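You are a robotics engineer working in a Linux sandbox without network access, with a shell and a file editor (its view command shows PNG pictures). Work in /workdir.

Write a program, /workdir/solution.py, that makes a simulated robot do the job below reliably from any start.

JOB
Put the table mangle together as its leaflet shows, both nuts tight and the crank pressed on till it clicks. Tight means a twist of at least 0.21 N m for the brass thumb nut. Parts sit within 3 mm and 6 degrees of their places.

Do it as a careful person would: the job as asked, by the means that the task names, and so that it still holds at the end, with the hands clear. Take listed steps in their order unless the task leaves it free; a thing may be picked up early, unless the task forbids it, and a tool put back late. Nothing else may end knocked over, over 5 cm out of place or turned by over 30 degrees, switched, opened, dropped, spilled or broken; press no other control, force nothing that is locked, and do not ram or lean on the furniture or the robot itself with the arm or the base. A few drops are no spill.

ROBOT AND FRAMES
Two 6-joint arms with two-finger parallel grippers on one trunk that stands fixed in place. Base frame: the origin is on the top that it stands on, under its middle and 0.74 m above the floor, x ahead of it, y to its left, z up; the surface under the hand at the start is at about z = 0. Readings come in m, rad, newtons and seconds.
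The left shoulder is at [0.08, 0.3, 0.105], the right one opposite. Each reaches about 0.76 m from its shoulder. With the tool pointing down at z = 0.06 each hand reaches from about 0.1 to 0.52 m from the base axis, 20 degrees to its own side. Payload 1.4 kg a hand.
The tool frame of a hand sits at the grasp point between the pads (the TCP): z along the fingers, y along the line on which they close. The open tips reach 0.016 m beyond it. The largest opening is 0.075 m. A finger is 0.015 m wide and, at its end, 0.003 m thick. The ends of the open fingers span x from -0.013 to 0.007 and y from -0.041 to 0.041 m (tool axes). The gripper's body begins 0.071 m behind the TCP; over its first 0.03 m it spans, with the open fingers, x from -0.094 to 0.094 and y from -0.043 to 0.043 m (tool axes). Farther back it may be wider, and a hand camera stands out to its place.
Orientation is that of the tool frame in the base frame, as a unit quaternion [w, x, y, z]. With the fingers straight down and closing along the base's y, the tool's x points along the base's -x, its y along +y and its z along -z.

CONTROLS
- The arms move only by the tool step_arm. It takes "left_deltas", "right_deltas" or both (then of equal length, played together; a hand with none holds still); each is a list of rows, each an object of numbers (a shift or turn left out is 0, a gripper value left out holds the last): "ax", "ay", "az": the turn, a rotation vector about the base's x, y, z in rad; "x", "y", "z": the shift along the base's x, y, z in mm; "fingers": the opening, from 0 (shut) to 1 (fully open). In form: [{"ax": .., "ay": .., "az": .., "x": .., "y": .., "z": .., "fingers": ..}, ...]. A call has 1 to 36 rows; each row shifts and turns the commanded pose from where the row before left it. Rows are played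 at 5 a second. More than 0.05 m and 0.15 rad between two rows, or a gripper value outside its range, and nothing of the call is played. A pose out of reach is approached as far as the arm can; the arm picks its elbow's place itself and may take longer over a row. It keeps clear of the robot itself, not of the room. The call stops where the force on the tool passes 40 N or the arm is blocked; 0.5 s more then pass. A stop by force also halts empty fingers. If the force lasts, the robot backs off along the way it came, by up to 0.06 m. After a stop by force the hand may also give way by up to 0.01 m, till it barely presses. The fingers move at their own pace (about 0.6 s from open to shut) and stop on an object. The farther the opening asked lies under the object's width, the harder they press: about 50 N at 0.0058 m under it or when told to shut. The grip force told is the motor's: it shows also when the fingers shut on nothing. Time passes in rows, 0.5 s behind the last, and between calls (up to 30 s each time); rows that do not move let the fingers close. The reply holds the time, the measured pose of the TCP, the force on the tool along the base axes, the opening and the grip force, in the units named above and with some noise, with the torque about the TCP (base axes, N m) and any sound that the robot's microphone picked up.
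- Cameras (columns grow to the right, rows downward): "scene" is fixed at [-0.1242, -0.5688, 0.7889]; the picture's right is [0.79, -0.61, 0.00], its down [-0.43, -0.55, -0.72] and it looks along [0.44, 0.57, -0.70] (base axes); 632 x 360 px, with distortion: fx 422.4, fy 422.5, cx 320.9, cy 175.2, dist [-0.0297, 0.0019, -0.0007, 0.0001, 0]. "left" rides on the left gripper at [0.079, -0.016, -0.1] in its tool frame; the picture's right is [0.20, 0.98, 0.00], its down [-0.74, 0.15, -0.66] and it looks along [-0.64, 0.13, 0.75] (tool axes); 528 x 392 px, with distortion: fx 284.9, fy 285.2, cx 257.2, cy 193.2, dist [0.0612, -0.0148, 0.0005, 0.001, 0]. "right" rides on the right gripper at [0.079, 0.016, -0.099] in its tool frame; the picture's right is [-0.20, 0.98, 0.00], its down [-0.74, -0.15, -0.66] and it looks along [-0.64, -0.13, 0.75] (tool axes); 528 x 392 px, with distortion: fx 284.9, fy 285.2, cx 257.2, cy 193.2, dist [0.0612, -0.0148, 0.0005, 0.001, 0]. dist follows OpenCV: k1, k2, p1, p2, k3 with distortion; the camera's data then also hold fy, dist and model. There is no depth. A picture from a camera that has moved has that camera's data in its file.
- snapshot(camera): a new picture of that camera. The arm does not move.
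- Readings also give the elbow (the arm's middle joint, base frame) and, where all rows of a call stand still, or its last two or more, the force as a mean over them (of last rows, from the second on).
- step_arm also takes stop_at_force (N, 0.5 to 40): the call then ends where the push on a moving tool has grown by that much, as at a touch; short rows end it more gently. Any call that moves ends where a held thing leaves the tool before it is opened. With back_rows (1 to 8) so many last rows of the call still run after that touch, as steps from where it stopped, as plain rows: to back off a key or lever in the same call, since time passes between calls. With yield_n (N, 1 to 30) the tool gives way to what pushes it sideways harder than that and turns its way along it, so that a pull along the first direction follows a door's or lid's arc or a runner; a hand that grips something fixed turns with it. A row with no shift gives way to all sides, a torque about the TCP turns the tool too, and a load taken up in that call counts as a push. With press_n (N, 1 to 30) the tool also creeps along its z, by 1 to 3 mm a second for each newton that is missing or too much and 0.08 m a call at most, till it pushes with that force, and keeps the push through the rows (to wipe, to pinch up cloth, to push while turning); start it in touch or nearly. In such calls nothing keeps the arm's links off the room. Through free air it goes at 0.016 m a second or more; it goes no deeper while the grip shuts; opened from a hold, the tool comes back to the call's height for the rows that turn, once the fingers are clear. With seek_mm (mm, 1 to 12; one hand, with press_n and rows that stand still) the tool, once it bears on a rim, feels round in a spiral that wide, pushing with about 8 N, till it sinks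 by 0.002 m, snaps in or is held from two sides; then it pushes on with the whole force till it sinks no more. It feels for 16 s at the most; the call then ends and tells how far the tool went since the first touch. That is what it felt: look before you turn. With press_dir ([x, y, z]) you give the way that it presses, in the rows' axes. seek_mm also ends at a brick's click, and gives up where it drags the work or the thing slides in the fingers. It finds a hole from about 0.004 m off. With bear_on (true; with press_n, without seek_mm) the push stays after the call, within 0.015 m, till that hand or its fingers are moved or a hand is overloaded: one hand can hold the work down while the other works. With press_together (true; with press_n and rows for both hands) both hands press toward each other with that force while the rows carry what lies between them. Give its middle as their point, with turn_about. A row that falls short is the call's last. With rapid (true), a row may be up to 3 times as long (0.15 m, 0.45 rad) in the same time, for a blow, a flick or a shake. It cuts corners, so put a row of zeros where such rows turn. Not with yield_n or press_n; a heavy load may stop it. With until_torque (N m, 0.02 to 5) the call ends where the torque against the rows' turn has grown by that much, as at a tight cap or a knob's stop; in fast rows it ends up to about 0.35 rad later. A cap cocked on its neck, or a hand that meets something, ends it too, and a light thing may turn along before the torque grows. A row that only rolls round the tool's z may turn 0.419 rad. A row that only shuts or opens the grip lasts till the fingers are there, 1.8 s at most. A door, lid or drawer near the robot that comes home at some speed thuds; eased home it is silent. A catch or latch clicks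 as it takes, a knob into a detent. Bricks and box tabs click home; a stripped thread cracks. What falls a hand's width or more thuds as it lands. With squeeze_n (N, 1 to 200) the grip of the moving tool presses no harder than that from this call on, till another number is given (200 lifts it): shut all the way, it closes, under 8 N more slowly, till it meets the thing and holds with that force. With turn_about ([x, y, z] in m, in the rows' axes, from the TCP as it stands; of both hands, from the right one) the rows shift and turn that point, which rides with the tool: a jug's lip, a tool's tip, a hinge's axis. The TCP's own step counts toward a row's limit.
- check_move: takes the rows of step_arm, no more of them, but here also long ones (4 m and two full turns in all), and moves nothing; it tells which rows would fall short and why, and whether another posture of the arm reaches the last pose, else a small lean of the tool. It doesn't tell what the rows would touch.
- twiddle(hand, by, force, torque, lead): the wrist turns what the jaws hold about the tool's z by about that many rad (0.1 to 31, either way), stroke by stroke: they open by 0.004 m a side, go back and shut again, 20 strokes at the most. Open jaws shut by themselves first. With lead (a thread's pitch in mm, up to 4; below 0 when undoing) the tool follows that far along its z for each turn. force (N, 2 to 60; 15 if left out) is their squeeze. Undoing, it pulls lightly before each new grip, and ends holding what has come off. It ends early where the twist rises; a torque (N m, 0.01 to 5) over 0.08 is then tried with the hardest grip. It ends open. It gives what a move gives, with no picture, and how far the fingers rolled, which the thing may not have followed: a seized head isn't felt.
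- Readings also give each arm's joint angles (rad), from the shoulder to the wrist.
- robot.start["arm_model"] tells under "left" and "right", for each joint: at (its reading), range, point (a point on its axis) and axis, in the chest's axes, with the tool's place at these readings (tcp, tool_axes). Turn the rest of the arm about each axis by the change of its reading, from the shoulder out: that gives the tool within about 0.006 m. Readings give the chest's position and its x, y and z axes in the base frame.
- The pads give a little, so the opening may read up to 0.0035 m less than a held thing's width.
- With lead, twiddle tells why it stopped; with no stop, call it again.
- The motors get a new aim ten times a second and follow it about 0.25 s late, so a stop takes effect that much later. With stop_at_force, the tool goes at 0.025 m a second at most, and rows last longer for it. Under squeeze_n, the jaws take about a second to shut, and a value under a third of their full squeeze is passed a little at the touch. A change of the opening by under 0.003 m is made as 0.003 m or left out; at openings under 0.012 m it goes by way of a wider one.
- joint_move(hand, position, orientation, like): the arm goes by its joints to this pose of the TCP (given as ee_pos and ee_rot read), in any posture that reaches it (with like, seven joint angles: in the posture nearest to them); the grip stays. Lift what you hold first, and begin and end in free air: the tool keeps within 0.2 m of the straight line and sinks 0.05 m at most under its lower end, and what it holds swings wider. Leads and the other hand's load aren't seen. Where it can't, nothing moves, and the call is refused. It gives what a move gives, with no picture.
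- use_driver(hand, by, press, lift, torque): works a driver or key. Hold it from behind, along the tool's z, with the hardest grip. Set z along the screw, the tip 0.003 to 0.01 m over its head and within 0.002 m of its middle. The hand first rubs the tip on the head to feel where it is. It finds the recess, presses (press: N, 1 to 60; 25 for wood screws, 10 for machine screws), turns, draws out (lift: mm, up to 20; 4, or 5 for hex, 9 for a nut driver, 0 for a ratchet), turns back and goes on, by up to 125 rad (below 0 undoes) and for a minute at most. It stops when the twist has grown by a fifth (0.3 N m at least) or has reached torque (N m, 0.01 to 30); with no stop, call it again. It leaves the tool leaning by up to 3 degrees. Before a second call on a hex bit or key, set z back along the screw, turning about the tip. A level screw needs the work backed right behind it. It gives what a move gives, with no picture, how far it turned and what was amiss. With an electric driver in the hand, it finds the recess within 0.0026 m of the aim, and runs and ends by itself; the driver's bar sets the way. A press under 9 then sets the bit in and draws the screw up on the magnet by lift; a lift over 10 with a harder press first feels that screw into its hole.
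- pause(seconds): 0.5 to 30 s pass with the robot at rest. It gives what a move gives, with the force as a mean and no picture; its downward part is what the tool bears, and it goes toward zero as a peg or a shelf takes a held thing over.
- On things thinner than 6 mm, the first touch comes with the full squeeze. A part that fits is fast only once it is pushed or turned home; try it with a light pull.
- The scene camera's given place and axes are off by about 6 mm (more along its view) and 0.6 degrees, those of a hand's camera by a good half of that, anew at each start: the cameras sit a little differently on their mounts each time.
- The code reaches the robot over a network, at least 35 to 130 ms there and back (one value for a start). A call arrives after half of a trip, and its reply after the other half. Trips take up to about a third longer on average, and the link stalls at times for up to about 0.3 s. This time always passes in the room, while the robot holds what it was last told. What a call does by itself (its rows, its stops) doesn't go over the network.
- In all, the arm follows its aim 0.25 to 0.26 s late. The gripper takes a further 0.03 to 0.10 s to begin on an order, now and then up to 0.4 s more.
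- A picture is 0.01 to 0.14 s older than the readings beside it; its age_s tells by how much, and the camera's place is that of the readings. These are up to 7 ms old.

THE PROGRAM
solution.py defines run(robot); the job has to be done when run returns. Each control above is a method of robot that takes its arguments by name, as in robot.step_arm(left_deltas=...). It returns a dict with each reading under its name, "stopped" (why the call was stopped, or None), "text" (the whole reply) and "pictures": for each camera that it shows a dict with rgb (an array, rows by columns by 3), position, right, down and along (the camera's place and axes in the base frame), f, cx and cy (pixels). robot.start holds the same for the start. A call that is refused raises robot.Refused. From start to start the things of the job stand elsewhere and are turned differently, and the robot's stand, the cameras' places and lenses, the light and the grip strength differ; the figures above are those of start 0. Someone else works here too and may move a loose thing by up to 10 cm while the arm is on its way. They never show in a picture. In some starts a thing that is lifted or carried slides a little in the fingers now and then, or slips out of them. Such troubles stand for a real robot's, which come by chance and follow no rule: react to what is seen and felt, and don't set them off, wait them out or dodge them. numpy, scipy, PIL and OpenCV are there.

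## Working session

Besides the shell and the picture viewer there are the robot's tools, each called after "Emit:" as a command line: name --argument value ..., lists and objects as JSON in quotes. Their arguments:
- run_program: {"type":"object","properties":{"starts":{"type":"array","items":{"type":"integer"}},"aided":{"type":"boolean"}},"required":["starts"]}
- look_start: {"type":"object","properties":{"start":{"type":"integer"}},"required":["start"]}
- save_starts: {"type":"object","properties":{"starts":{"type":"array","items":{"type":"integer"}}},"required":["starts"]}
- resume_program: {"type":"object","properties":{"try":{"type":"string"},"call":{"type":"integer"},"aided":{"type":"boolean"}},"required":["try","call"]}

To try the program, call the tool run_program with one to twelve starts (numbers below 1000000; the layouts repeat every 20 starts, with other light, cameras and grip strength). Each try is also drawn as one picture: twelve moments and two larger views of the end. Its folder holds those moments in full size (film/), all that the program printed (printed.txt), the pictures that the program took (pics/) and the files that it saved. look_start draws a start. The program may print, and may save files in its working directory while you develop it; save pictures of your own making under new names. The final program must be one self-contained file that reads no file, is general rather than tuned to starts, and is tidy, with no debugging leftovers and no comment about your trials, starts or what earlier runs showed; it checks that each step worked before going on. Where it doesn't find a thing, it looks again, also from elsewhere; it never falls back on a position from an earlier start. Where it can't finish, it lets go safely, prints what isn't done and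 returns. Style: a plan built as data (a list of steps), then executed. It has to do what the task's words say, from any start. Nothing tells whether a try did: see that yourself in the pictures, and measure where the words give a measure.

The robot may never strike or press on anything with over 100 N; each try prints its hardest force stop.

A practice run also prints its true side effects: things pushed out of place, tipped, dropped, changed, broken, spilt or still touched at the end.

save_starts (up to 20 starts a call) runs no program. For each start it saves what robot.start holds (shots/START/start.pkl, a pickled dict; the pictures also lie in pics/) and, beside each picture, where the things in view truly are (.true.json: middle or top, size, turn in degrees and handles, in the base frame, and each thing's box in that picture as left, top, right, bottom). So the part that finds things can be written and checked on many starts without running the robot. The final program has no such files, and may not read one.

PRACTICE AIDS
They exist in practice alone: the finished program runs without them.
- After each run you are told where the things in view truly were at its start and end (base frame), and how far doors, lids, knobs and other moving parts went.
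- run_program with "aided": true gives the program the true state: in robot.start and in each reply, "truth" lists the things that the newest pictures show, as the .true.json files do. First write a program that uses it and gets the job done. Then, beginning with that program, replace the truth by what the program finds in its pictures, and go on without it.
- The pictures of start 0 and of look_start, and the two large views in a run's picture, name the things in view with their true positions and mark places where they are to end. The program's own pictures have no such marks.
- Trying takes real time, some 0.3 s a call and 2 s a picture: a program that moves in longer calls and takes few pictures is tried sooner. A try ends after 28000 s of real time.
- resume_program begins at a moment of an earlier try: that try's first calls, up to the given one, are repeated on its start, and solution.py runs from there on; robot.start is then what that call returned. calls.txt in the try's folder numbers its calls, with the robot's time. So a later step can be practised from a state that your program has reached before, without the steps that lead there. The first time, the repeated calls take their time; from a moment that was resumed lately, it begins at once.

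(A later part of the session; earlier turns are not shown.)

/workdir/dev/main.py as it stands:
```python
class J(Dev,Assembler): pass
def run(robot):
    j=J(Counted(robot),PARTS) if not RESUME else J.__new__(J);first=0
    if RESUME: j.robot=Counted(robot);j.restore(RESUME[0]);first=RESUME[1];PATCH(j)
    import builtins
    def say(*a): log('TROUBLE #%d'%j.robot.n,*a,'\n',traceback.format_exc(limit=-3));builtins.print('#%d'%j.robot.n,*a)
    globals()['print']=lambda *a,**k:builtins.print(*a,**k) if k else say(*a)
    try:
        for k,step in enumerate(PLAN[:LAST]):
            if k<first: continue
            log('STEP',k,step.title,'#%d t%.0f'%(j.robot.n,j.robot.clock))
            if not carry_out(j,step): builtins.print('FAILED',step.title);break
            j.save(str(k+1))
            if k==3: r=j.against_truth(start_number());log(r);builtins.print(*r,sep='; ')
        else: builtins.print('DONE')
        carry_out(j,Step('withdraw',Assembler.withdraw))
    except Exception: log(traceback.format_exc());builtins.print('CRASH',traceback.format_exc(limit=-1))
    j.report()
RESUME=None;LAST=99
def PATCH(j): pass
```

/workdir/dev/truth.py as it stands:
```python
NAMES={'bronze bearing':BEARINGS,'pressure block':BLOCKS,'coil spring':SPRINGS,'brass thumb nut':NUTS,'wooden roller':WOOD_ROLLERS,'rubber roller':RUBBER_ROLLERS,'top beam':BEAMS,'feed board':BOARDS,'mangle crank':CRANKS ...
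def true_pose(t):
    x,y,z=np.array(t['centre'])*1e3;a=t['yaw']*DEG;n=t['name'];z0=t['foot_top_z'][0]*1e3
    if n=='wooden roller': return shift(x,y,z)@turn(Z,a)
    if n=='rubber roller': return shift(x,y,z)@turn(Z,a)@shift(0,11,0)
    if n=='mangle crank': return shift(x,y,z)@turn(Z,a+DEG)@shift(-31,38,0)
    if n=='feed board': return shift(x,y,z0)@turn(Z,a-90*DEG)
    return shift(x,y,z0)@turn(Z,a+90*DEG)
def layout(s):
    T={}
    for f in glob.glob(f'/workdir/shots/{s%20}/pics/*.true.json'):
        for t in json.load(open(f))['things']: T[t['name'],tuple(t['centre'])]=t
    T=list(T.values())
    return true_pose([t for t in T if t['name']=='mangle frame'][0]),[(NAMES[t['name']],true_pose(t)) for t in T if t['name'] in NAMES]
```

Emit:
run_program --starts '[2,8,5,11,4,0,6]'

```text
start 2: the program ran to its end; ended at 1990 s after 1187 calls; force stops 0; side effects: none; picture: runs/024_start2/film.png
truly, at the start (base frame, m): mangle frame middle [0.434, 0.007, 0.091], turned -91.0 degrees; bronze bearing middle [0.238, -0.443, 0.012], turned 8.0 degrees; pressure block middle [0.319, -0.255, 0.023], turned -94.0 degrees; coil spring middle [0.373, -0.259, 0.017], turned -94.0 degrees; bronze bearing middle [0.256, -0.323, 0.016], turned -94.0 degrees; pressure block middle [0.314, -0.327, 0.023], turned -94.0 degrees; coil spring middle [0.368, -0.33, 0.017], turned -94.0 degrees; wooden roller middle [0.214, -0.017, 0.032], turned 6.0 degrees; rubber roller middle [0.291, -0.02, 0.032], turned 6.0 degrees; feed board middle [0.317, 0.31, 0.015], turned 5.0 degrees; feed board middle [0.325, 0.23, 0.015], turned 5.0 degrees; top beam middle [0.309, 0.401, 0.02], turned 5.0 degrees; brass thumb nut middle [0.425, -0.262, 0.012],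 turned -94.0 degrees; brass thumb nut middle [0.42, -0.334, 0.012], turned -94.0 degrees; mangle crank middle [0.49, -0.302, 0.015], turned -5.0 degrees; small parts tray middle [0.381, -0.295, 0.006], turned -94.0 degrees
truly, at the end (base frame, m): mangle frame middle [0.434, 0.007, 0.091], turned -91.0 degrees; bronze bearing middle [0.436, 0.132, 0.046], turned -91.0 degrees; pressure block middle [0.436, 0.132, 0.121], turned 89.0 degrees; coil spring middle [0.437, 0.132, 0.141], turned 13.0 degrees; wooden roller middle [0.433, 0.009, 0.058], turned -1.0 degrees; rubber roller middle [0.434, -0.002, 0.102], turned -1.0 degrees; feed board middle [0.486, 0.006, 0.077], turned 89.0 degrees; feed board middle [0.382, 0.009, 0.077], turned -91.0 degrees; top beam middle [0.434, 0.008, 0.171], turned -91.0 degrees; brass thumb nut middle [0.413, 0.132, 0.173], turned -35.0 degrees; mangle crank middle [0.432, -0.175, 0.071], turned -1.0 degrees
frame 2/0.2; top beam 7/0
#139 fit the left bearing: the bearing is not where it was
DONE

start 8: the program ran to its end; ended at 2330 s after 1431 calls; force stops 0; side effects: none; picture: runs/024_start8/film.png
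truly, at the start (base frame, m): mangle frame middle [0.391, 0.123, 0.091], turned -87.0 degrees; bronze bearing middle [0.204, -0.167, 0.016], turned -72.0 degrees; pressure block middle [0.252, -0.203, 0.023], turned -92.0 degrees; coil spring middle [0.306, -0.205, 0.017], turned -92.0 degrees; bronze bearing middle [0.204, -0.293, 0.016], turned 142.0 degrees; pressure block middle [0.249, -0.275, 0.023], turned -92.0 degrees; coil spring middle [0.303, -0.277, 0.017], turned -92.0 degrees; wooden roller middle [0.178, 0.058, 0.032], turned 1.0 degrees; rubber roller middle [0.254, 0.049, 0.032], turned 1.0 degrees; feed board middle [0.291, 0.449, 0.015], turned -4.0 degrees; feed board middle [0.285, 0.369, 0.015], turned -4.0 degrees; top beam middle [0.297, 0.54, 0.02], turned -4.0 degrees; brass thumb nut middle [0.358, -0.207, 0.012], turned -92.0 degrees; brass thumb nut middle [0.355, -0.279, 0.012], turned -92.0 degrees; mangle crank middle [0.424, -0.245, 0.015], turned -3.0 degrees; small parts tray middle [0.315, -0.241, 0.006], turned -92.0 degrees
truly, at the end (base frame, m): mangle frame middle [0.391, 0.123, 0.091], turned -87.0 degrees; bronze bearing middle [0.385, 0.247, 0.046], turned -87.0 degrees; pressure block middle [0.385, 0.248, 0.121], turned 93.0 degrees; coil spring middle [0.383, 0.248, 0.14], turned -14.0 degrees; wooden roller middle [0.391, 0.123, 0.058], turned 3.0 degrees; rubber roller middle [0.393, 0.114, 0.102], turned 3.0 degrees; feed board middle [0.34, 0.121, 0.077], turned -87.0 degrees; feed board middle [0.443, 0.125, 0.077], turned 93.0 degrees; top beam middle [0.391, 0.124, 0.171], turned -87.0 degrees; brass thumb nut middle [0.42, 0.001, 0.173], turned -86.0 degrees; brass thumb nut middle [0.363, 0.246, 0.173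], turned 59.0 degrees; mangle crank middle [0.403, -0.058, 0.071], turned 3.0 degrees
frame 2/0.2
#499 fit the right spring: the spring does not go in
#614 fit the right spring: the spring does not go in
#1184 fit the front feed board: no clear way
#1184 fit the front feed board: no clear way
#1320 fit the crank: stopped in row 8 (right hand): the held thing left the tool; the commanded pose is now the measured one
DONE

start 5: the program ran to its end; ended at 1924 s after 1176 calls; force stops 0; side effects: none; picture: runs/024_start5/film.png
truly, at the start (base frame, m): mangle frame middle [0.446, 0.106, 0.091], turned -89.0 degrees; bronze bearing middle [0.265, -0.242, 0.016], turned 8.0 degrees; pressure block middle [0.325, -0.209, 0.023], turned -91.0 degrees; coil spring middle [0.379, -0.209, 0.017], turned -91.0 degrees; bronze bearing middle [0.161, -0.303, 0.012], turned 120.0 degrees; pressure block middle [0.324, -0.281, 0.023], turned -91.0 degrees; coil spring middle [0.378, -0.281, 0.017], turned -91.0 degrees; wooden roller middle [0.232, 0.049, 0.032], turned 0.0 degrees; rubber roller middle [0.308, 0.038, 0.032], turned 0.0 degrees; feed board middle [0.319, 0.417, 0.015], turned -3.0 degrees; feed board middle [0.315, 0.337, 0.015], turned -3.0 degrees; top beam middle [0.323, 0.509, 0.02], turned -3.0 degrees; brass thumb nut middle [0.431, -0.21, 0.012], turned -91.0 degrees; brass thumb nut middle [0.43, -0.282, 0.012], turned -91.0 degrees; mangle crank middle [0.499, -0.246, 0.015], turned -2.0 degrees; small parts tray middle [0.389, -0.245, 0.006], turned -91.0 degrees
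truly, at the end (base frame, m): mangle frame middle [0.446, 0.106, 0.091], turned -89.0 degrees; bronze bearing middle [0.444, 0.23, 0.046], turned -89.0 degrees; pressure block middle [0.444, 0.23, 0.121], turned 91.0 degrees; coil spring middle [0.441, 0.23, 0.14], turned 16.0 degrees; wooden roller middle [0.446, 0.106, 0.058], turned 1.0 degrees; rubber roller middle [0.447, 0.097, 0.102], turned 1.0 degrees; feed board middle [0.498, 0.107, 0.077], turned 91.0 degrees; feed board middle [0.394, 0.104, 0.077], turned -89.0 degrees; top beam middle [0.446, 0.107, 0.171], turned -89.0 degrees; brass thumb nut middle [0.471, -0.018, 0.173], turned -102.0 degrees; brass thumb nut middle [0.422, 0.229, 0.173], turned -71.0 degrees; mangle crank middle [0.453, -0.077, 0.071], turned 1.0 degrees
frame 1/0.3; wooden roller 2/180
DONE

start 11: the program ran to its end; ended at 1924 s after 717 calls; force stops 0; side effects: none; picture: runs/024_start11/film.png
truly, at the start (base frame, m): mangle frame middle [0.445, 0.11, 0.091], turned -87.0 degrees; bronze bearing middle [0.246, -0.16, 0.016], turned 85.0 degrees; pressure block middle [0.306, -0.19, 0.023], turned -93.0 degrees; coil spring middle [0.36, -0.192, 0.017], turned -93.0 degrees; bronze bearing middle [0.156, -0.339, 0.012], turned -38.0 degrees; pressure block middle [0.303, -0.262, 0.023], turned -93.0 degrees; coil spring middle [0.357, -0.264, 0.017], turned -93.0 degrees; wooden roller middle [0.219, 0.052, 0.032], turned 1.0 degrees; rubber roller middle [0.295, 0.042, 0.032], turned 1.0 degrees; feed board middle [0.315, 0.424, 0.015], turned 11.0 degrees; feed board middle [0.329, 0.345, 0.015], turned 11.0 degrees; top beam middle [0.298, 0.514, 0.02], turned 11.0 degrees; brass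 thumb nut middle [0.412, -0.194, 0.012], turned -93.0 degrees; brass thumb nut middle [0.409, -0.266, 0.012], turned -93.0 degrees; mangle crank middle [0.479, -0.233, 0.015], turned -4.0 degrees; small parts tray middle [0.369, -0.229, 0.006], turned -93.0 degrees
truly, at the end (base frame, m): mangle frame middle [0.445, 0.11, 0.091], turned -87.0 degrees; bronze bearing middle [0.283, -0.121, 0.011], turned 85.0 degrees; pressure block middle [0.306, -0.19, 0.023], turned -93.0 degrees; coil spring middle [0.36, -0.192, 0.017], turned -93.0 degrees; bronze bearing middle [0.451, -0.014, 0.046], turned -89.0 degrees; pressure block middle [0.303, -0.262, 0.023], turned -93.0 degrees; coil spring middle [0.357, -0.264, 0.017], turned -93.0 degrees; wooden roller middle [0.219, 0.052, 0.032], turned 1.0 degrees; rubber roller middle [0.295, 0.042, 0.032], turned 1.0 degrees; feed board middle [0.315, 0.424, 0.015], turned 11.0 degrees; feed board middle [0.329, 0.345, 0.015], turned 11.0 degrees; top beam middle [0.298, 0.514, 0.02], turned 11.0 degrees; brass thumb nut middle [0.412, -0.194, 0.012], turned -93.0 degrees; brass thumb nut middle [0.409, -0.266, 0.012], turned -93.0 degrees; mangle crank middle [0.479, -0.233, 0.015], turned -4.0 degrees
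frame 0/0.1; wooden roller 4/179
#90 fit the right bearing: stopped in row 6 (right hand): the held thing left the tool; the commanded pose is now the measured one
#194 fit the left bearing: the bearing is not to be found
#242 fit the left bearing: the bearing is not to be found
#290 fit the left bearing: the bearing is not to be found
#333 fit the left bearing: the bearing is not to be found
#379 fit the left bearing: the bearing is not to be found
#467 fit the left bearing: the bearing is not to be found
#510 fit the left bearing: the bearing is not to be found
#562 fit the left bearing: the bearing is not to be found
#661 fit the left bearing: the bearing is not to be found
#716 fit the left bearing: the bearing is not to be found
FAILED fit the left bearing

start 4: the program ran to its end; ended at 2126 s after 1252 calls; force stops 0; side effects: none; picture: runs/024_start4/film.png
truly, at the start (base frame, m): mangle frame middle [0.39, -0.033, 0.091], turned -93.0 degrees; bronze bearing middle [0.202, -0.37, 0.016], turned -142.0 degrees; pressure block middle [0.271, -0.358, 0.023], turned -89.0 degrees; coil spring middle [0.325, -0.357, 0.017], turned -89.0 degrees; bronze bearing middle [0.065, -0.453, 0.012], turned 176.0 degrees; pressure block middle [0.273, -0.43, 0.023], turned -89.0 degrees; coil spring middle [0.327, -0.429, 0.017], turned -89.0 degrees; wooden roller middle [0.164, -0.115, 0.032], turned 6.0 degrees; rubber roller middle [0.241, -0.118, 0.032], turned 6.0 degrees; feed board middle [0.277, 0.301, 0.015], turned -1.0 degrees; feed board middle [0.276, 0.221, 0.015], turned -1.0 degrees; top beam middle [0.278, 0.393, 0.02], turned -1.0 degrees; brass thumb nut middle [0.377, -0.356, 0.012], turned -89.0 degrees; brass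 thumb nut middle [0.379, -0.428, 0.012], turned -89.0 degrees; mangle crank middle [0.446, -0.39, 0.015], turned 0.0 degrees; long parts tray middle [0.277, 0.311, 0.006], turned -91.0 degrees
truly, at the end (base frame, m): mangle frame middle [0.39, -0.033, 0.091], turned -93.0 degrees; bronze bearing middle [0.397, 0.091, 0.046], turned -93.0 degrees; pressure block middle [0.384, -0.156, 0.121], turned -93.0 degrees; pressure block middle [0.396, 0.091, 0.121], turned -93.0 degrees; coil spring middle [0.394, 0.091, 0.14], turned -63.0 degrees; wooden roller middle [0.389, -0.031, 0.058], turned -3.0 degrees; rubber roller middle [0.39, -0.042, 0.102], turned 177.0 degrees; feed board middle [0.442, -0.036, 0.077], turned 87.0 degrees; feed board middle [0.338, -0.03, 0.077], turned -93.0 degrees; top beam middle [0.389, -0.032, 0.171], turned -93.0 degrees; brass thumb nut middle [0.406, -0.158, 0.173], turned -73.0 degrees; brass thumb nut middle [0.374, 0.092, 0.173], turned -33.0 degrees; mangle crank middle [0.383, -0.215, 0.071], turned -3.0 degrees
frame 1/0.4; crank 6/1
#97 fit the right bearing: stopped in row 6 (right hand): the held thing left the tool; the commanded pose is now the measured one
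#121 fit the right bearing: there is something under the bearing
#206 fit the left bearing: the bearing is not to be found
#249 fit the left bearing: stopped in row 7 (right hand): the held thing left the tool; the commanded pose is now the measured one
#271 fit the left bearing: the bearing is not where it was
DONE

start 0: the program ran to its end; ended at 2185 s after 1229 calls; force stops 0; side effects: none; picture: runs/024_start0/film.png
truly, at the start (base frame, m): mangle frame middle [0.441, 0.012, 0.091], turned -87.0 degrees; bronze bearing middle [0.236, -0.321, 0.016], turned -101.0 degrees; pressure block middle [0.295, -0.297, 0.023], turned -82.0 degrees; coil spring middle [0.349, -0.29, 0.017], turned -82.0 degrees; bronze bearing middle [0.223, -0.271, 0.016], turned 109.0 degrees; pressure block middle [0.305, -0.368, 0.023], turned -82.0 degrees; coil spring middle [0.358, -0.361, 0.017], turned -82.0 degrees; wooden roller middle [0.212, -0.027, 0.032], turned 7.0 degrees; rubber roller middle [0.289, -0.029, 0.032], turned 7.0 degrees; feed board middle [0.326, 0.315, 0.015], turned -2.0 degrees; feed board middle [0.323, 0.235, 0.015], turned -2.0 degrees; top beam middle [0.33, 0.407, 0.02], turned -2.0 degrees; brass thumb nut middle [0.4, -0.283, 0.012], turned -82.0 degrees; brass thumb nut middle [0.41, -0.354, 0.012], turned -82.0 degrees; mangle crank middle [0.473, -0.309, 0.015], turned 7.0 degrees; small parts tray middle [0.364, -0.324, 0.006], turned -82.0 degrees
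truly, at the end (base frame, m): mangle frame middle [0.441, 0.012, 0.091], turned -87.0 degrees; pressure block middle [0.448, -0.112, 0.121], turned -87.0 degrees; coil spring middle [0.447, -0.112, 0.141], turned -64.0 degrees; pressure block middle [0.433, 0.135, 0.121], turned 93.0 degrees; coil spring middle [0.431, 0.135, 0.14], turned 22.0 degrees; wooden roller middle [0.44, 0.013, 0.058], turned 3.0 degrees; rubber roller middle [0.442, 0.003, 0.102], turned 4.0 degrees; feed board middle [0.492, 0.015, 0.077], turned 94.0 degrees; feed board middle [0.388, 0.009, 0.077], turned -87.0 degrees; top beam middle [0.44, 0.013, 0.171], turned -87.0 degrees; brass thumb nut middle [0.471, -0.111, 0.173], turned -75.0 degrees; brass thumb nut middle [0.411, 0.134, 0.173], turned -9.0 degrees; mangle crank middle [0.465, -0.174, 0.068], turned 35.0 degrees; small parts tray middle [0.364, -0.325, 0.006], turned -82.0 degrees; roller rest middle [0.249, -0.023, 0.018], turned -84.0 degrees; yellow t-shirt middle [0.383, -0.551, 0.032], its own corners (two of the hem, then the upper outer ends) [[0.304, -0.555, 0.001], [0.376, -0.547, 0.001], [0.432, -0.649, 0.001], [0.328, -0.474, 0.001]], the middle of its top edge [0.467, -0.573, 0.005], 21% lying open
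frame 1/0.7; bearing 22/87
#130 fit the left bearing: the bearing is not where it was
#1090 fit the crank: the fingers did not close on the crank as they should
#1229 fit the crank: a pose is out of the arm's reach
#1229 fit the crank: cannot reshape array of size 0 into shape (0,74,newaxis)
#1229 fit the crank: cannot reshape array of size 0 into shape (0,74,newaxis)
#1229 fit the crank: cannot reshape array of size 0 into shape (0,74,newaxis)
#1229 fit the crank: cannot reshape array of size 0 into shape (0,74,newaxis)
#1229 fit the crank: cannot reshape array of size 0 into shape (0,74,newaxis)
#1229 fit the crank: cannot reshape array of size 0 into shape (0,74,newaxis)
#1229 fit the crank: cannot reshape array of size 0 into shape (0,74,newaxis)
#1229 fit the crank: cannot reshape array of size 0 into shape (0,74,newaxis)
FAILED fit the crank
#1229 withdraw: cannot reshape array of size 0 into shape (0,74,newaxis)
#1229 withdraw: cannot reshape array of size 0 into shape (0,74,newaxis)
#1229 withdraw: cannot reshape array of size 0 into shape (0,74,newaxis)
#1229 withdraw: cannot reshape array of size 0 into shape (0,74,newaxis)
#1229 withdraw: cannot reshape array of size 0 into shape (0,74,newaxis)
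#1229 withdraw: cannot reshape array of size 0 into shape (0,74,newaxis)
#1229 withdraw: cannot reshape array of size 0 into shape (0,74,newaxis)
#1229 withdraw: cannot reshape array of size 0 into shape (0,74,newaxis)
#1229 withdraw: cannot reshape array of size 0 into shape (0,74,newaxis)
#1229 withdraw: cannot reshape array of size 0 into shape (0,74,newaxis)

start 6: the program ran to its end; ended at 1994 s after 1179 calls; force stops 0; side effects: none; picture: runs/024_start6/film.png
truly, at the start (base frame, m): mangle frame middle [0.454, 0.116, 0.091], turned -96.0 degrees; bronze bearing middle [0.154, -0.276, 0.012], turned 77.0 degrees; pressure block middle [0.306, -0.204, 0.023], turned -90.0 degrees; coil spring middle [0.36, -0.204, 0.017], turned -90.0 degrees; bronze bearing middle [0.251, -0.297, 0.016], turned -119.0 degrees; pressure block middle [0.306, -0.276, 0.023], turned -90.0 degrees; coil spring middle [0.36, -0.276, 0.017], turned -90.0 degrees; wooden roller middle [0.212, 0.117, 0.032], turned 0.0 degrees; rubber roller middle [0.288, 0.106, 0.032], turned 0.0 degrees; feed board middle [0.357, 0.434, 0.015], turned -1.0 degrees; feed board middle [0.356, 0.354, 0.015], turned -1.0 degrees; top beam middle [0.358, 0.526, 0.02], turned -1.0 degrees; brass thumb nut middle [0.412, -0.204, 0.012], turned -90.0 degrees; brass thumb nut middle [0.412, -0.276, 0.012], turned -90.0 degrees; mangle crank middle [0.48, -0.24, 0.015], turned -1.0 degrees; small parts tray middle [0.37, -0.24, 0.006], turned -90.0 degrees
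truly, at the end (base frame, m): mangle frame middle [0.454, 0.116, 0.091], turned -96.0 degrees; bronze bearing middle [0.467, 0.24, 0.046], turned 84.0 degrees; pressure block middle [0.467, 0.24, 0.121], turned 84.0 degrees; coil spring middle [0.465, 0.24, 0.14], turned -5.0 degrees; wooden roller middle [0.454, 0.118, 0.058], turned -6.0 degrees; rubber roller middle [0.454, 0.107, 0.102], turned -6.0 degrees; feed board middle [0.506, 0.111, 0.077], turned 84.0 degrees; feed board middle [0.403, 0.122, 0.077], turned -96.0 degrees; top beam middle [0.454, 0.117, 0.171], turned -96.0 degrees; brass thumb nut middle [0.463, -0.01, 0.173], turned -82.0 degrees; brass thumb nut middle [0.445, 0.242, 0.173], turned -58.0 degrees; mangle crank middle [0.438, -0.065, 0.071], turned -6.0 degrees
frame 3/0.4; bearing 8/1; spring 7/0
DONE
```

View /workdir/runs/024_start2/film.png

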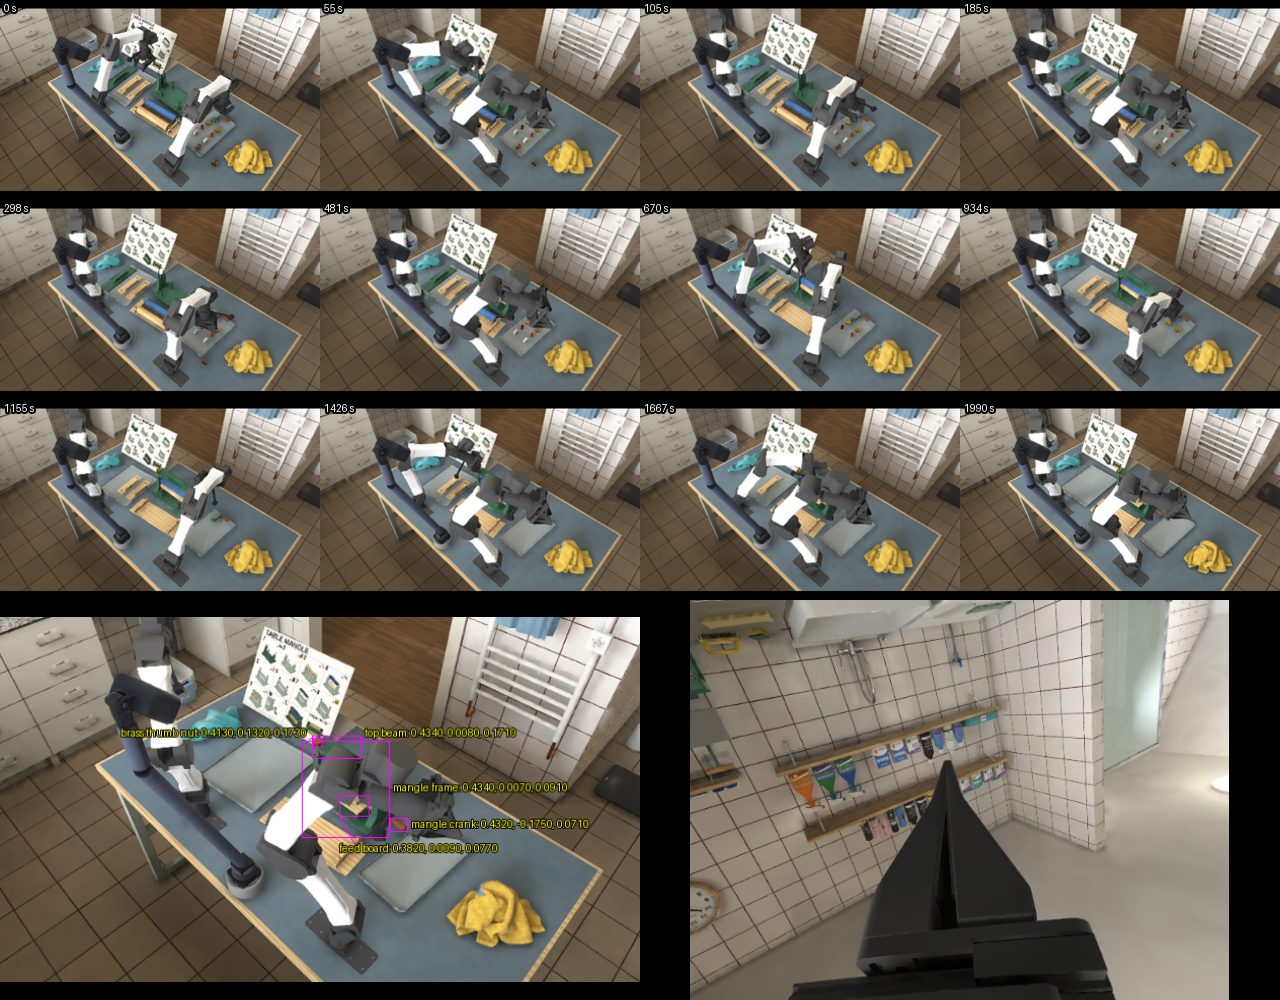

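```bash
cd /workdir; cp -r src /tmp/src_024; cp solution.py /workdir/dev/sol_024.py; for s in 2 8 5 4 6; do echo == $s; sed -n '/STEP 19/,$p' runs/024_start$s/log.txt | grep "SAYS\|REL\| push [0-9]\| down \| back \| work \|PLAN\|STEP" | cut -c1-135; done | head -90
```

```text
== 2
STEP 19 fit the crank #1067 t1812
  PLAN 1.9 RR [(183, -459, 10)] w22 pick 15/0.58 seat 25/0.19
  PLAN 1.4 RR [(183, -459, 10)] w22 pick held seat 25/0.19
  PLAN 0.8 R [] w22 pick 25/0.20 seat 25/0.19
  PLAN 0.4 R [] w22 pick held seat 24/0.19
  #1122 t1894 work right off [-0.5 -2.  -1. ] [-0.2  0.1  0.1] F [ 1.9 -2.1 -0.7] gap 20.8 W 0.93
  #1123 t1896 work right off [-0.6 -8.9 -0.1] [-0.8 -0.2  0.2] F [-0.2 -3.9 -1. ] gap 21.0 W 0.93
  #1124 t1899 work right off [-0.5 -8.4  0.5] [-1.5 -0.6  0.2] F [ 1.8 -2.4  0.6] gap 21.0 W 0.93
  #1135 t1907 work right off [ 0.6 -1.9  1. ] [-0.  -0.3 -0.2] F [ 3.8 -1.4 -0.2] gap 21.0 W 0.95
  #1136 t1909 work right off [-0.1 -7.8  1.8] [-0.3 -0.6 -0.2] F [ 2.9 -4.6  2.8] gap 21.0 W 0.95
  #1137 t1913 work right off [-0.4  1.2  0.1] [0.5 0.2 0. ] F [ 4.8 -1.1  0.3] gap 20.8 W 0.95
  REL in crank [  -0.7 -147.4  101.6] [ 0.4  0.3 -0.1]
  #1141 t1920 down right off [4.2 1.7 2.7] [ 0.7 -0.7 -0.6] F [ 2.7 -1.7 -0.5] gap 21.8 W 0.95
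  REL seat True crank [  -0.3 -145.8  102.1] [ 1.6 87.2 -0.6]
STEP 20 press the crank on #1145 t1923
  #1172 t1962 back left off [-0.2 -0.1  0.1] [-0.   0.  -0.3] F [ 0.6 12.3 -2.2] gap 0.0 W 0.00
  #1173 t1963 push 4 right off [ 0.3 -0.   1.1] [ 0.3 -0.2 -0.2] F [-0.5 -4.8  0.3] gap 0.0 W 0.00
  #1174 t1965 push 8 right off [ 0.3 -0.   1.5] [ 0.  -0.4  0.2] F [ 2.  -8.3  1.3] gap 0.0 W 0.00
  #1175 t1966 push 12 right off [ 0.3 -0.   0.9] [ 0.3 -0.6 -0.1] F [ -1.2 -10.1   0.6] gap 0.0 W 0.00
  #1176 t1967 push 16 right off [0.1 0.5 1.5] [ 0.3 -1.   0.4] F [ -2.3 -11.2   1.5] gap 0.0 W 0.00
  #1177 t1969 push 20 right off [-0.2  1.1  1.3] [ 0.4 -1.2  0.3] F [  1.4 -16.9   2.2] gap 0.0 W 0.00
  #1178 t1970 push 24 right off [-0.2  2.   1.4] [ 0.4 -1.2  0.8] F [  0.  -18.9   0.1] gap 0.0 W 0.00
   #1179 t1972 SAYS ['heard: snap']
  #1179 t1972 push 28 right off [-0.3  3.5  1.6] [ 1.  -1.3  1. ] F [  1.3 -22.6   2.5] gap 0.0 W 0.00
  REL pressed crank [   1.1 -143.   101.4] [-0.4 89.  -1. ]
== 8
STEP 19 fit the crank #1276 t2046
  PLAN 1.8 RR [(175, 35, 16)] w22 pick 0/0.34 seat 30/0.31
  PLAN 1.4 RR [(175, 35, 16)] w22 pick held seat 30/0.31
  PLAN 0.8 R [] w22 pick 30/0.81 seat 30/0.32
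  PLAN 0.4 R [] w22 pick held seat 30/0.32
   #1320 t2124 SAYS ['stopped in row 8 (right hand): the held thing left the tool; the commanded pose is now the measured one']
  PLAN 2.1 LR [(211, 115, 16)] w22 pick 30/0.78 seat 40/0.41
  PLAN 1.5 LR [(211, 115, 16)] w22 pick held seat 40/0.41
  PLAN 1.1 R [] w22 pick 45/0.65 seat 45/0.45
  PLAN 0.6 R [] w22 pick held seat 43/0.43
  #1385 t2248 work right off [ 0.1 -3.1  1. ] [-0.4 -0.1 -0.2] F [ 1.4 -1.7 -1.1] gap 20.7 W 0.89
  #1386 t2252 work right off [-0.2  0.2  0.6] [ 0.1 -0.   0.1] F [-0.5  0.  -1.2] gap 20.7 W 0.89
  #1387 t2254 work right off [ 0.5 -0.9  0.8] [-0.   0.   0.2] F [-1.7 -0.2 -2.5] gap 20.7 W 0.89
  REL in crank [   0.6 -148.4  101.9] [-0.2  0.1  0.1]
  #1391 t2261 down right off [19.2 -1.7  2.8] [ 0.1 -3.8 -1.2] F [ 5.1 -0.2 -1.4] gap 21.9 W 0.89
  REL seat True crank [  -8.6 -153.3  106.2] [ 2.9 79.3  5.8]
STEP 20 press the crank on #1395 t2264
  #1420 t2307 back left off [ 2.3  1.5 -0.9] [ 0.3 -0.3  0.4] F [ 0.6 13.8 -1. ] gap 0.0 W 0.00
  #1421 t2308 push 4 right off [-0.9 -1.2  0.5] [ 0.   0.1 -0.2] F [ 1.8 -4.8 -0.2] gap 0.0 W 0.00
  #1422 t2309 push 8 right off [-0.8 -0.2  0.3] [ 0.  -0.1  0.1] F [-0.3 -8.7  1.3] gap 0.0 W 0.00
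  #1423 t2311 push 12 right off [-0.1  0.1  0.8] [-0.1 -0.3  0.7] F [ -0.1 -12.8  -0.2] gap 0.0 W 0.00
   #1424 t2312 SAYS ['heard: snap']
  #1424 t2312 push 16 right off [-2.4  5.5  1.5] [ 0.4 -0.4  0.9] F [  0.8 -11.8   2.1] gap 0.0 W 0.00
  REL pressed crank [  -1.8 -145.8  102.7] [ 2.5 82.4  4.7]
== 5
STEP 19 fit the crank #1049 t1730
  PLAN 1.9 RR [(143, -224, 10)] w22 pick 15/0.42 seat 25/0.29
  PLAN 1.5 RR [(143, -224, 10)] w22 pick held seat 25/0.29
  PLAN 0.8 R [] w22 pick 20/0.21 seat 25/0.29
  PLAN 0.5 R [] w22 pick held seat 25/0.29
  #1104 t1816 work right off [ 1.2 -3.2 -1.2] [-0.3  0.3  0.1] F [-1.8 -1.6 -1. ] gap 20.9 W 0.72
  #1105 t1820 work right off [ 0.6 -3.2 -3.6] [-0.4  0.6 -0.1] F [ 1.5 -0.8  0.7] gap 20.9 W 0.72
  #1114 t1826 work right off [ 1.  -2.8  0.6] [ 0.  -0.1 -0.2] F [-2.6 -2.2 -1.8] gap 20.9 W 0.73
  #1115 t1828 work right off [  1.5 -10.    0.3] [-0.6  0.1 -0.4] F [-2.4 -5.1 -0.7] gap 20.9 W 0.73
  #1116 t1832 work right off [ 1.4 -9.8  0.9] [-1.4 -0.3 -0.5] F [-2.3 -3.8 -0.3] gap 20.9 W 0.73
  #1127 t1839 work right off [-0.  -1.7 -0.2] [0.  0.  0.1] F [-2.8 -1.4 -2. ] gap 20.9 W 0.75
  #1128 t1841 work right off [-0.7 -8.   0.4] [-0.7  0.3  0.1] F [-2.7 -2.8 -0.8] gap 20.9 W 0.75
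  #1129 t1844 work right off [-0.9  0.8 -0.8] [0.4 0.4 0.1] F [ 2.9  0.  -0.4] gap 20.9 W 0.75
  REL in crank [  -0.  -147.5  101.9] [  0.4 -14.6  -0.1]
  #1133 t1852 down right off [14.3 -5.7 -2.3] [-0.9 -1.7 -2.3] F [ 4.7 -0.1 -2. ] gap 21.2 W 0.75
  REL seat True crank [  -1.4 -149.2  102.7] [ 3.6 82.8  3.6]
STEP 20 press the crank on #1137 t1855
  #1163 t1898 back left off [-0.7  0.2 -0.3] [0.  0.3 0.1] F [-2.1 10.6 -0.4] gap 0.0 W 0.00
  #1164 t1899 push 4 right off [ 0.1 -1.9  0.4] [ 0.  -0.1 -0.1] F [-3.6 -6.4  1.8] gap 0.0 W 0.00
  #1165 t1900 push 8 right off [-0.1  1.3  1.5] [-0.  -0.2  0.2] F [-1.8 -7.2  1.5] gap 0.0 W 0.00
  #1166 t1902 push 12 right off [0.  1.8 1.6] [-0.1 -0.3  0. ] F [  1.3 -11.    1.6] gap 0.0 W 0.00
  #1167 t1903 push 16 right off [-0.6  2.3  1.6] [-0.1 -0.4  0.3] F [  1.2 -14.4   1.7] gap 0.0 W 0.00
  #1168 t1904 push 20 right off [-0.7  2.7  1.5] [ 0.  -0.6  0.5] F [  0.7 -17.8   1.5] gap 0.0 W 0.00
   #1169 t1906 SAYS ['heard: snap']
  #1169 t1906 push 24 right off [-0.6  4.2  2. ] [ 0.1 -0.8  0.7] F [  0.9 -22.3   1.8] gap 0.0 W 0.00
  REL pressed crank [  -0.3 -144.9  102.9] [ 2.2 83.9  1. ]
== 4
STEP 19 fit the crank #1145 t1952
  PLAN 1.7 RR [(526, -514, 10)] w22 pick 0/0.31 seat 30/0.25
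  PLAN 1.3 RR [(526, -514, 10)] w22 pick held seat 30/0.25
  PLAN 0.8 R [] w22 pick 30/0.89 seat 30/0.26
  PLAN 0.4 R [] w22 pick held seat 35/0.30
  #1199 t2038 work right off [-0.1 -3.2  0.6] [ 0.2  0.  -0.1] F [ 2.5 -2.4  0.2] gap 20.9 W 0.70
  #1200 t2042 work right off [ 1.  -1.2  2.2] [-0.4 -0.3 -0.1] F [ 4.8 -2.5  0.6] gap 20.9 W 0.70
  #1201 t2043 work right off [ 1.1 -1.3  2.1] [ 0.1 -0.5  0.3] F [ 1.8 -0.5  0.2] gap 20.9 W 0.70
  REL in crank [   0.2 -150.2  102.5] [-0.2 -0.4  0.1]
  #1205 t2051 down right off [10.4 -4.4  0.5] [-1.  -2.2 -0.3] F [ 3.1  0.1 -0.9] gap 21.9 W 0.70
  REL seat True crank [  -1.  -153.   102.6] [ 1.8 86.2 -0.1]
```

```bash
cd /workdir; wc -l src/*.py; ls dev; cat dev/mk.sh; ls runs | tail -10
```

```text
   294 src/10_geometry.py
    89 src/20_models.py
   247 src/30_vision.py
    45 src/35_table.py
   116 src/40_arm.py
   228 src/50_belief.py
   153 src/60_planning.py
   267 src/65_grasping.py
   224 src/70_robot.py
   320 src/75_finding.py
   380 src/80_handling.py
   160 src/85_fastening.py
    65 src/90_plan.py
  2588 total
ba0.py
bench.py
cams004.pkl
ck.py
cm.py
cm2.py
col.py
e1.py
e2.py
e3.py
e4.py
e5.py
ev.py
ev2.py
ev3.py
f2.py
f3.py
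f4.py
f5.py
f6.py
fake.py
feas.py
fing.py
fr.pkl
fr.py
frfit.py
g1.py
harness.py
kc.pkl
kc.py
kc2.py
kin0.py
lay.py
lg.sh
lib.py
lm.py
m.py
main.py
mk.sh
models.py
mont.py
ov0.py
parts.py
sf.py
sol_024.py
ss.py
stf.py
sub.py
tri.py
truth.py
vl.py
x1.py
x2.py
x3.py
x4.py
x5.py
x6.py
x7.py
x8.py
xlib.py
#!/bin/bash
# mk.sh 'python overrides' : build solution.py from the modules + harness + dev/main.py
cd /workdir; (cat src/[0-9]*.py dev/harness.py dev/main.py; echo "$1") > solution.py; python3 -m py_compile solution.py
023_start5
023_start6
023_start8
024_start0
024_start11
024_start2
024_start4
024_start5
024_start6
024_start8
```

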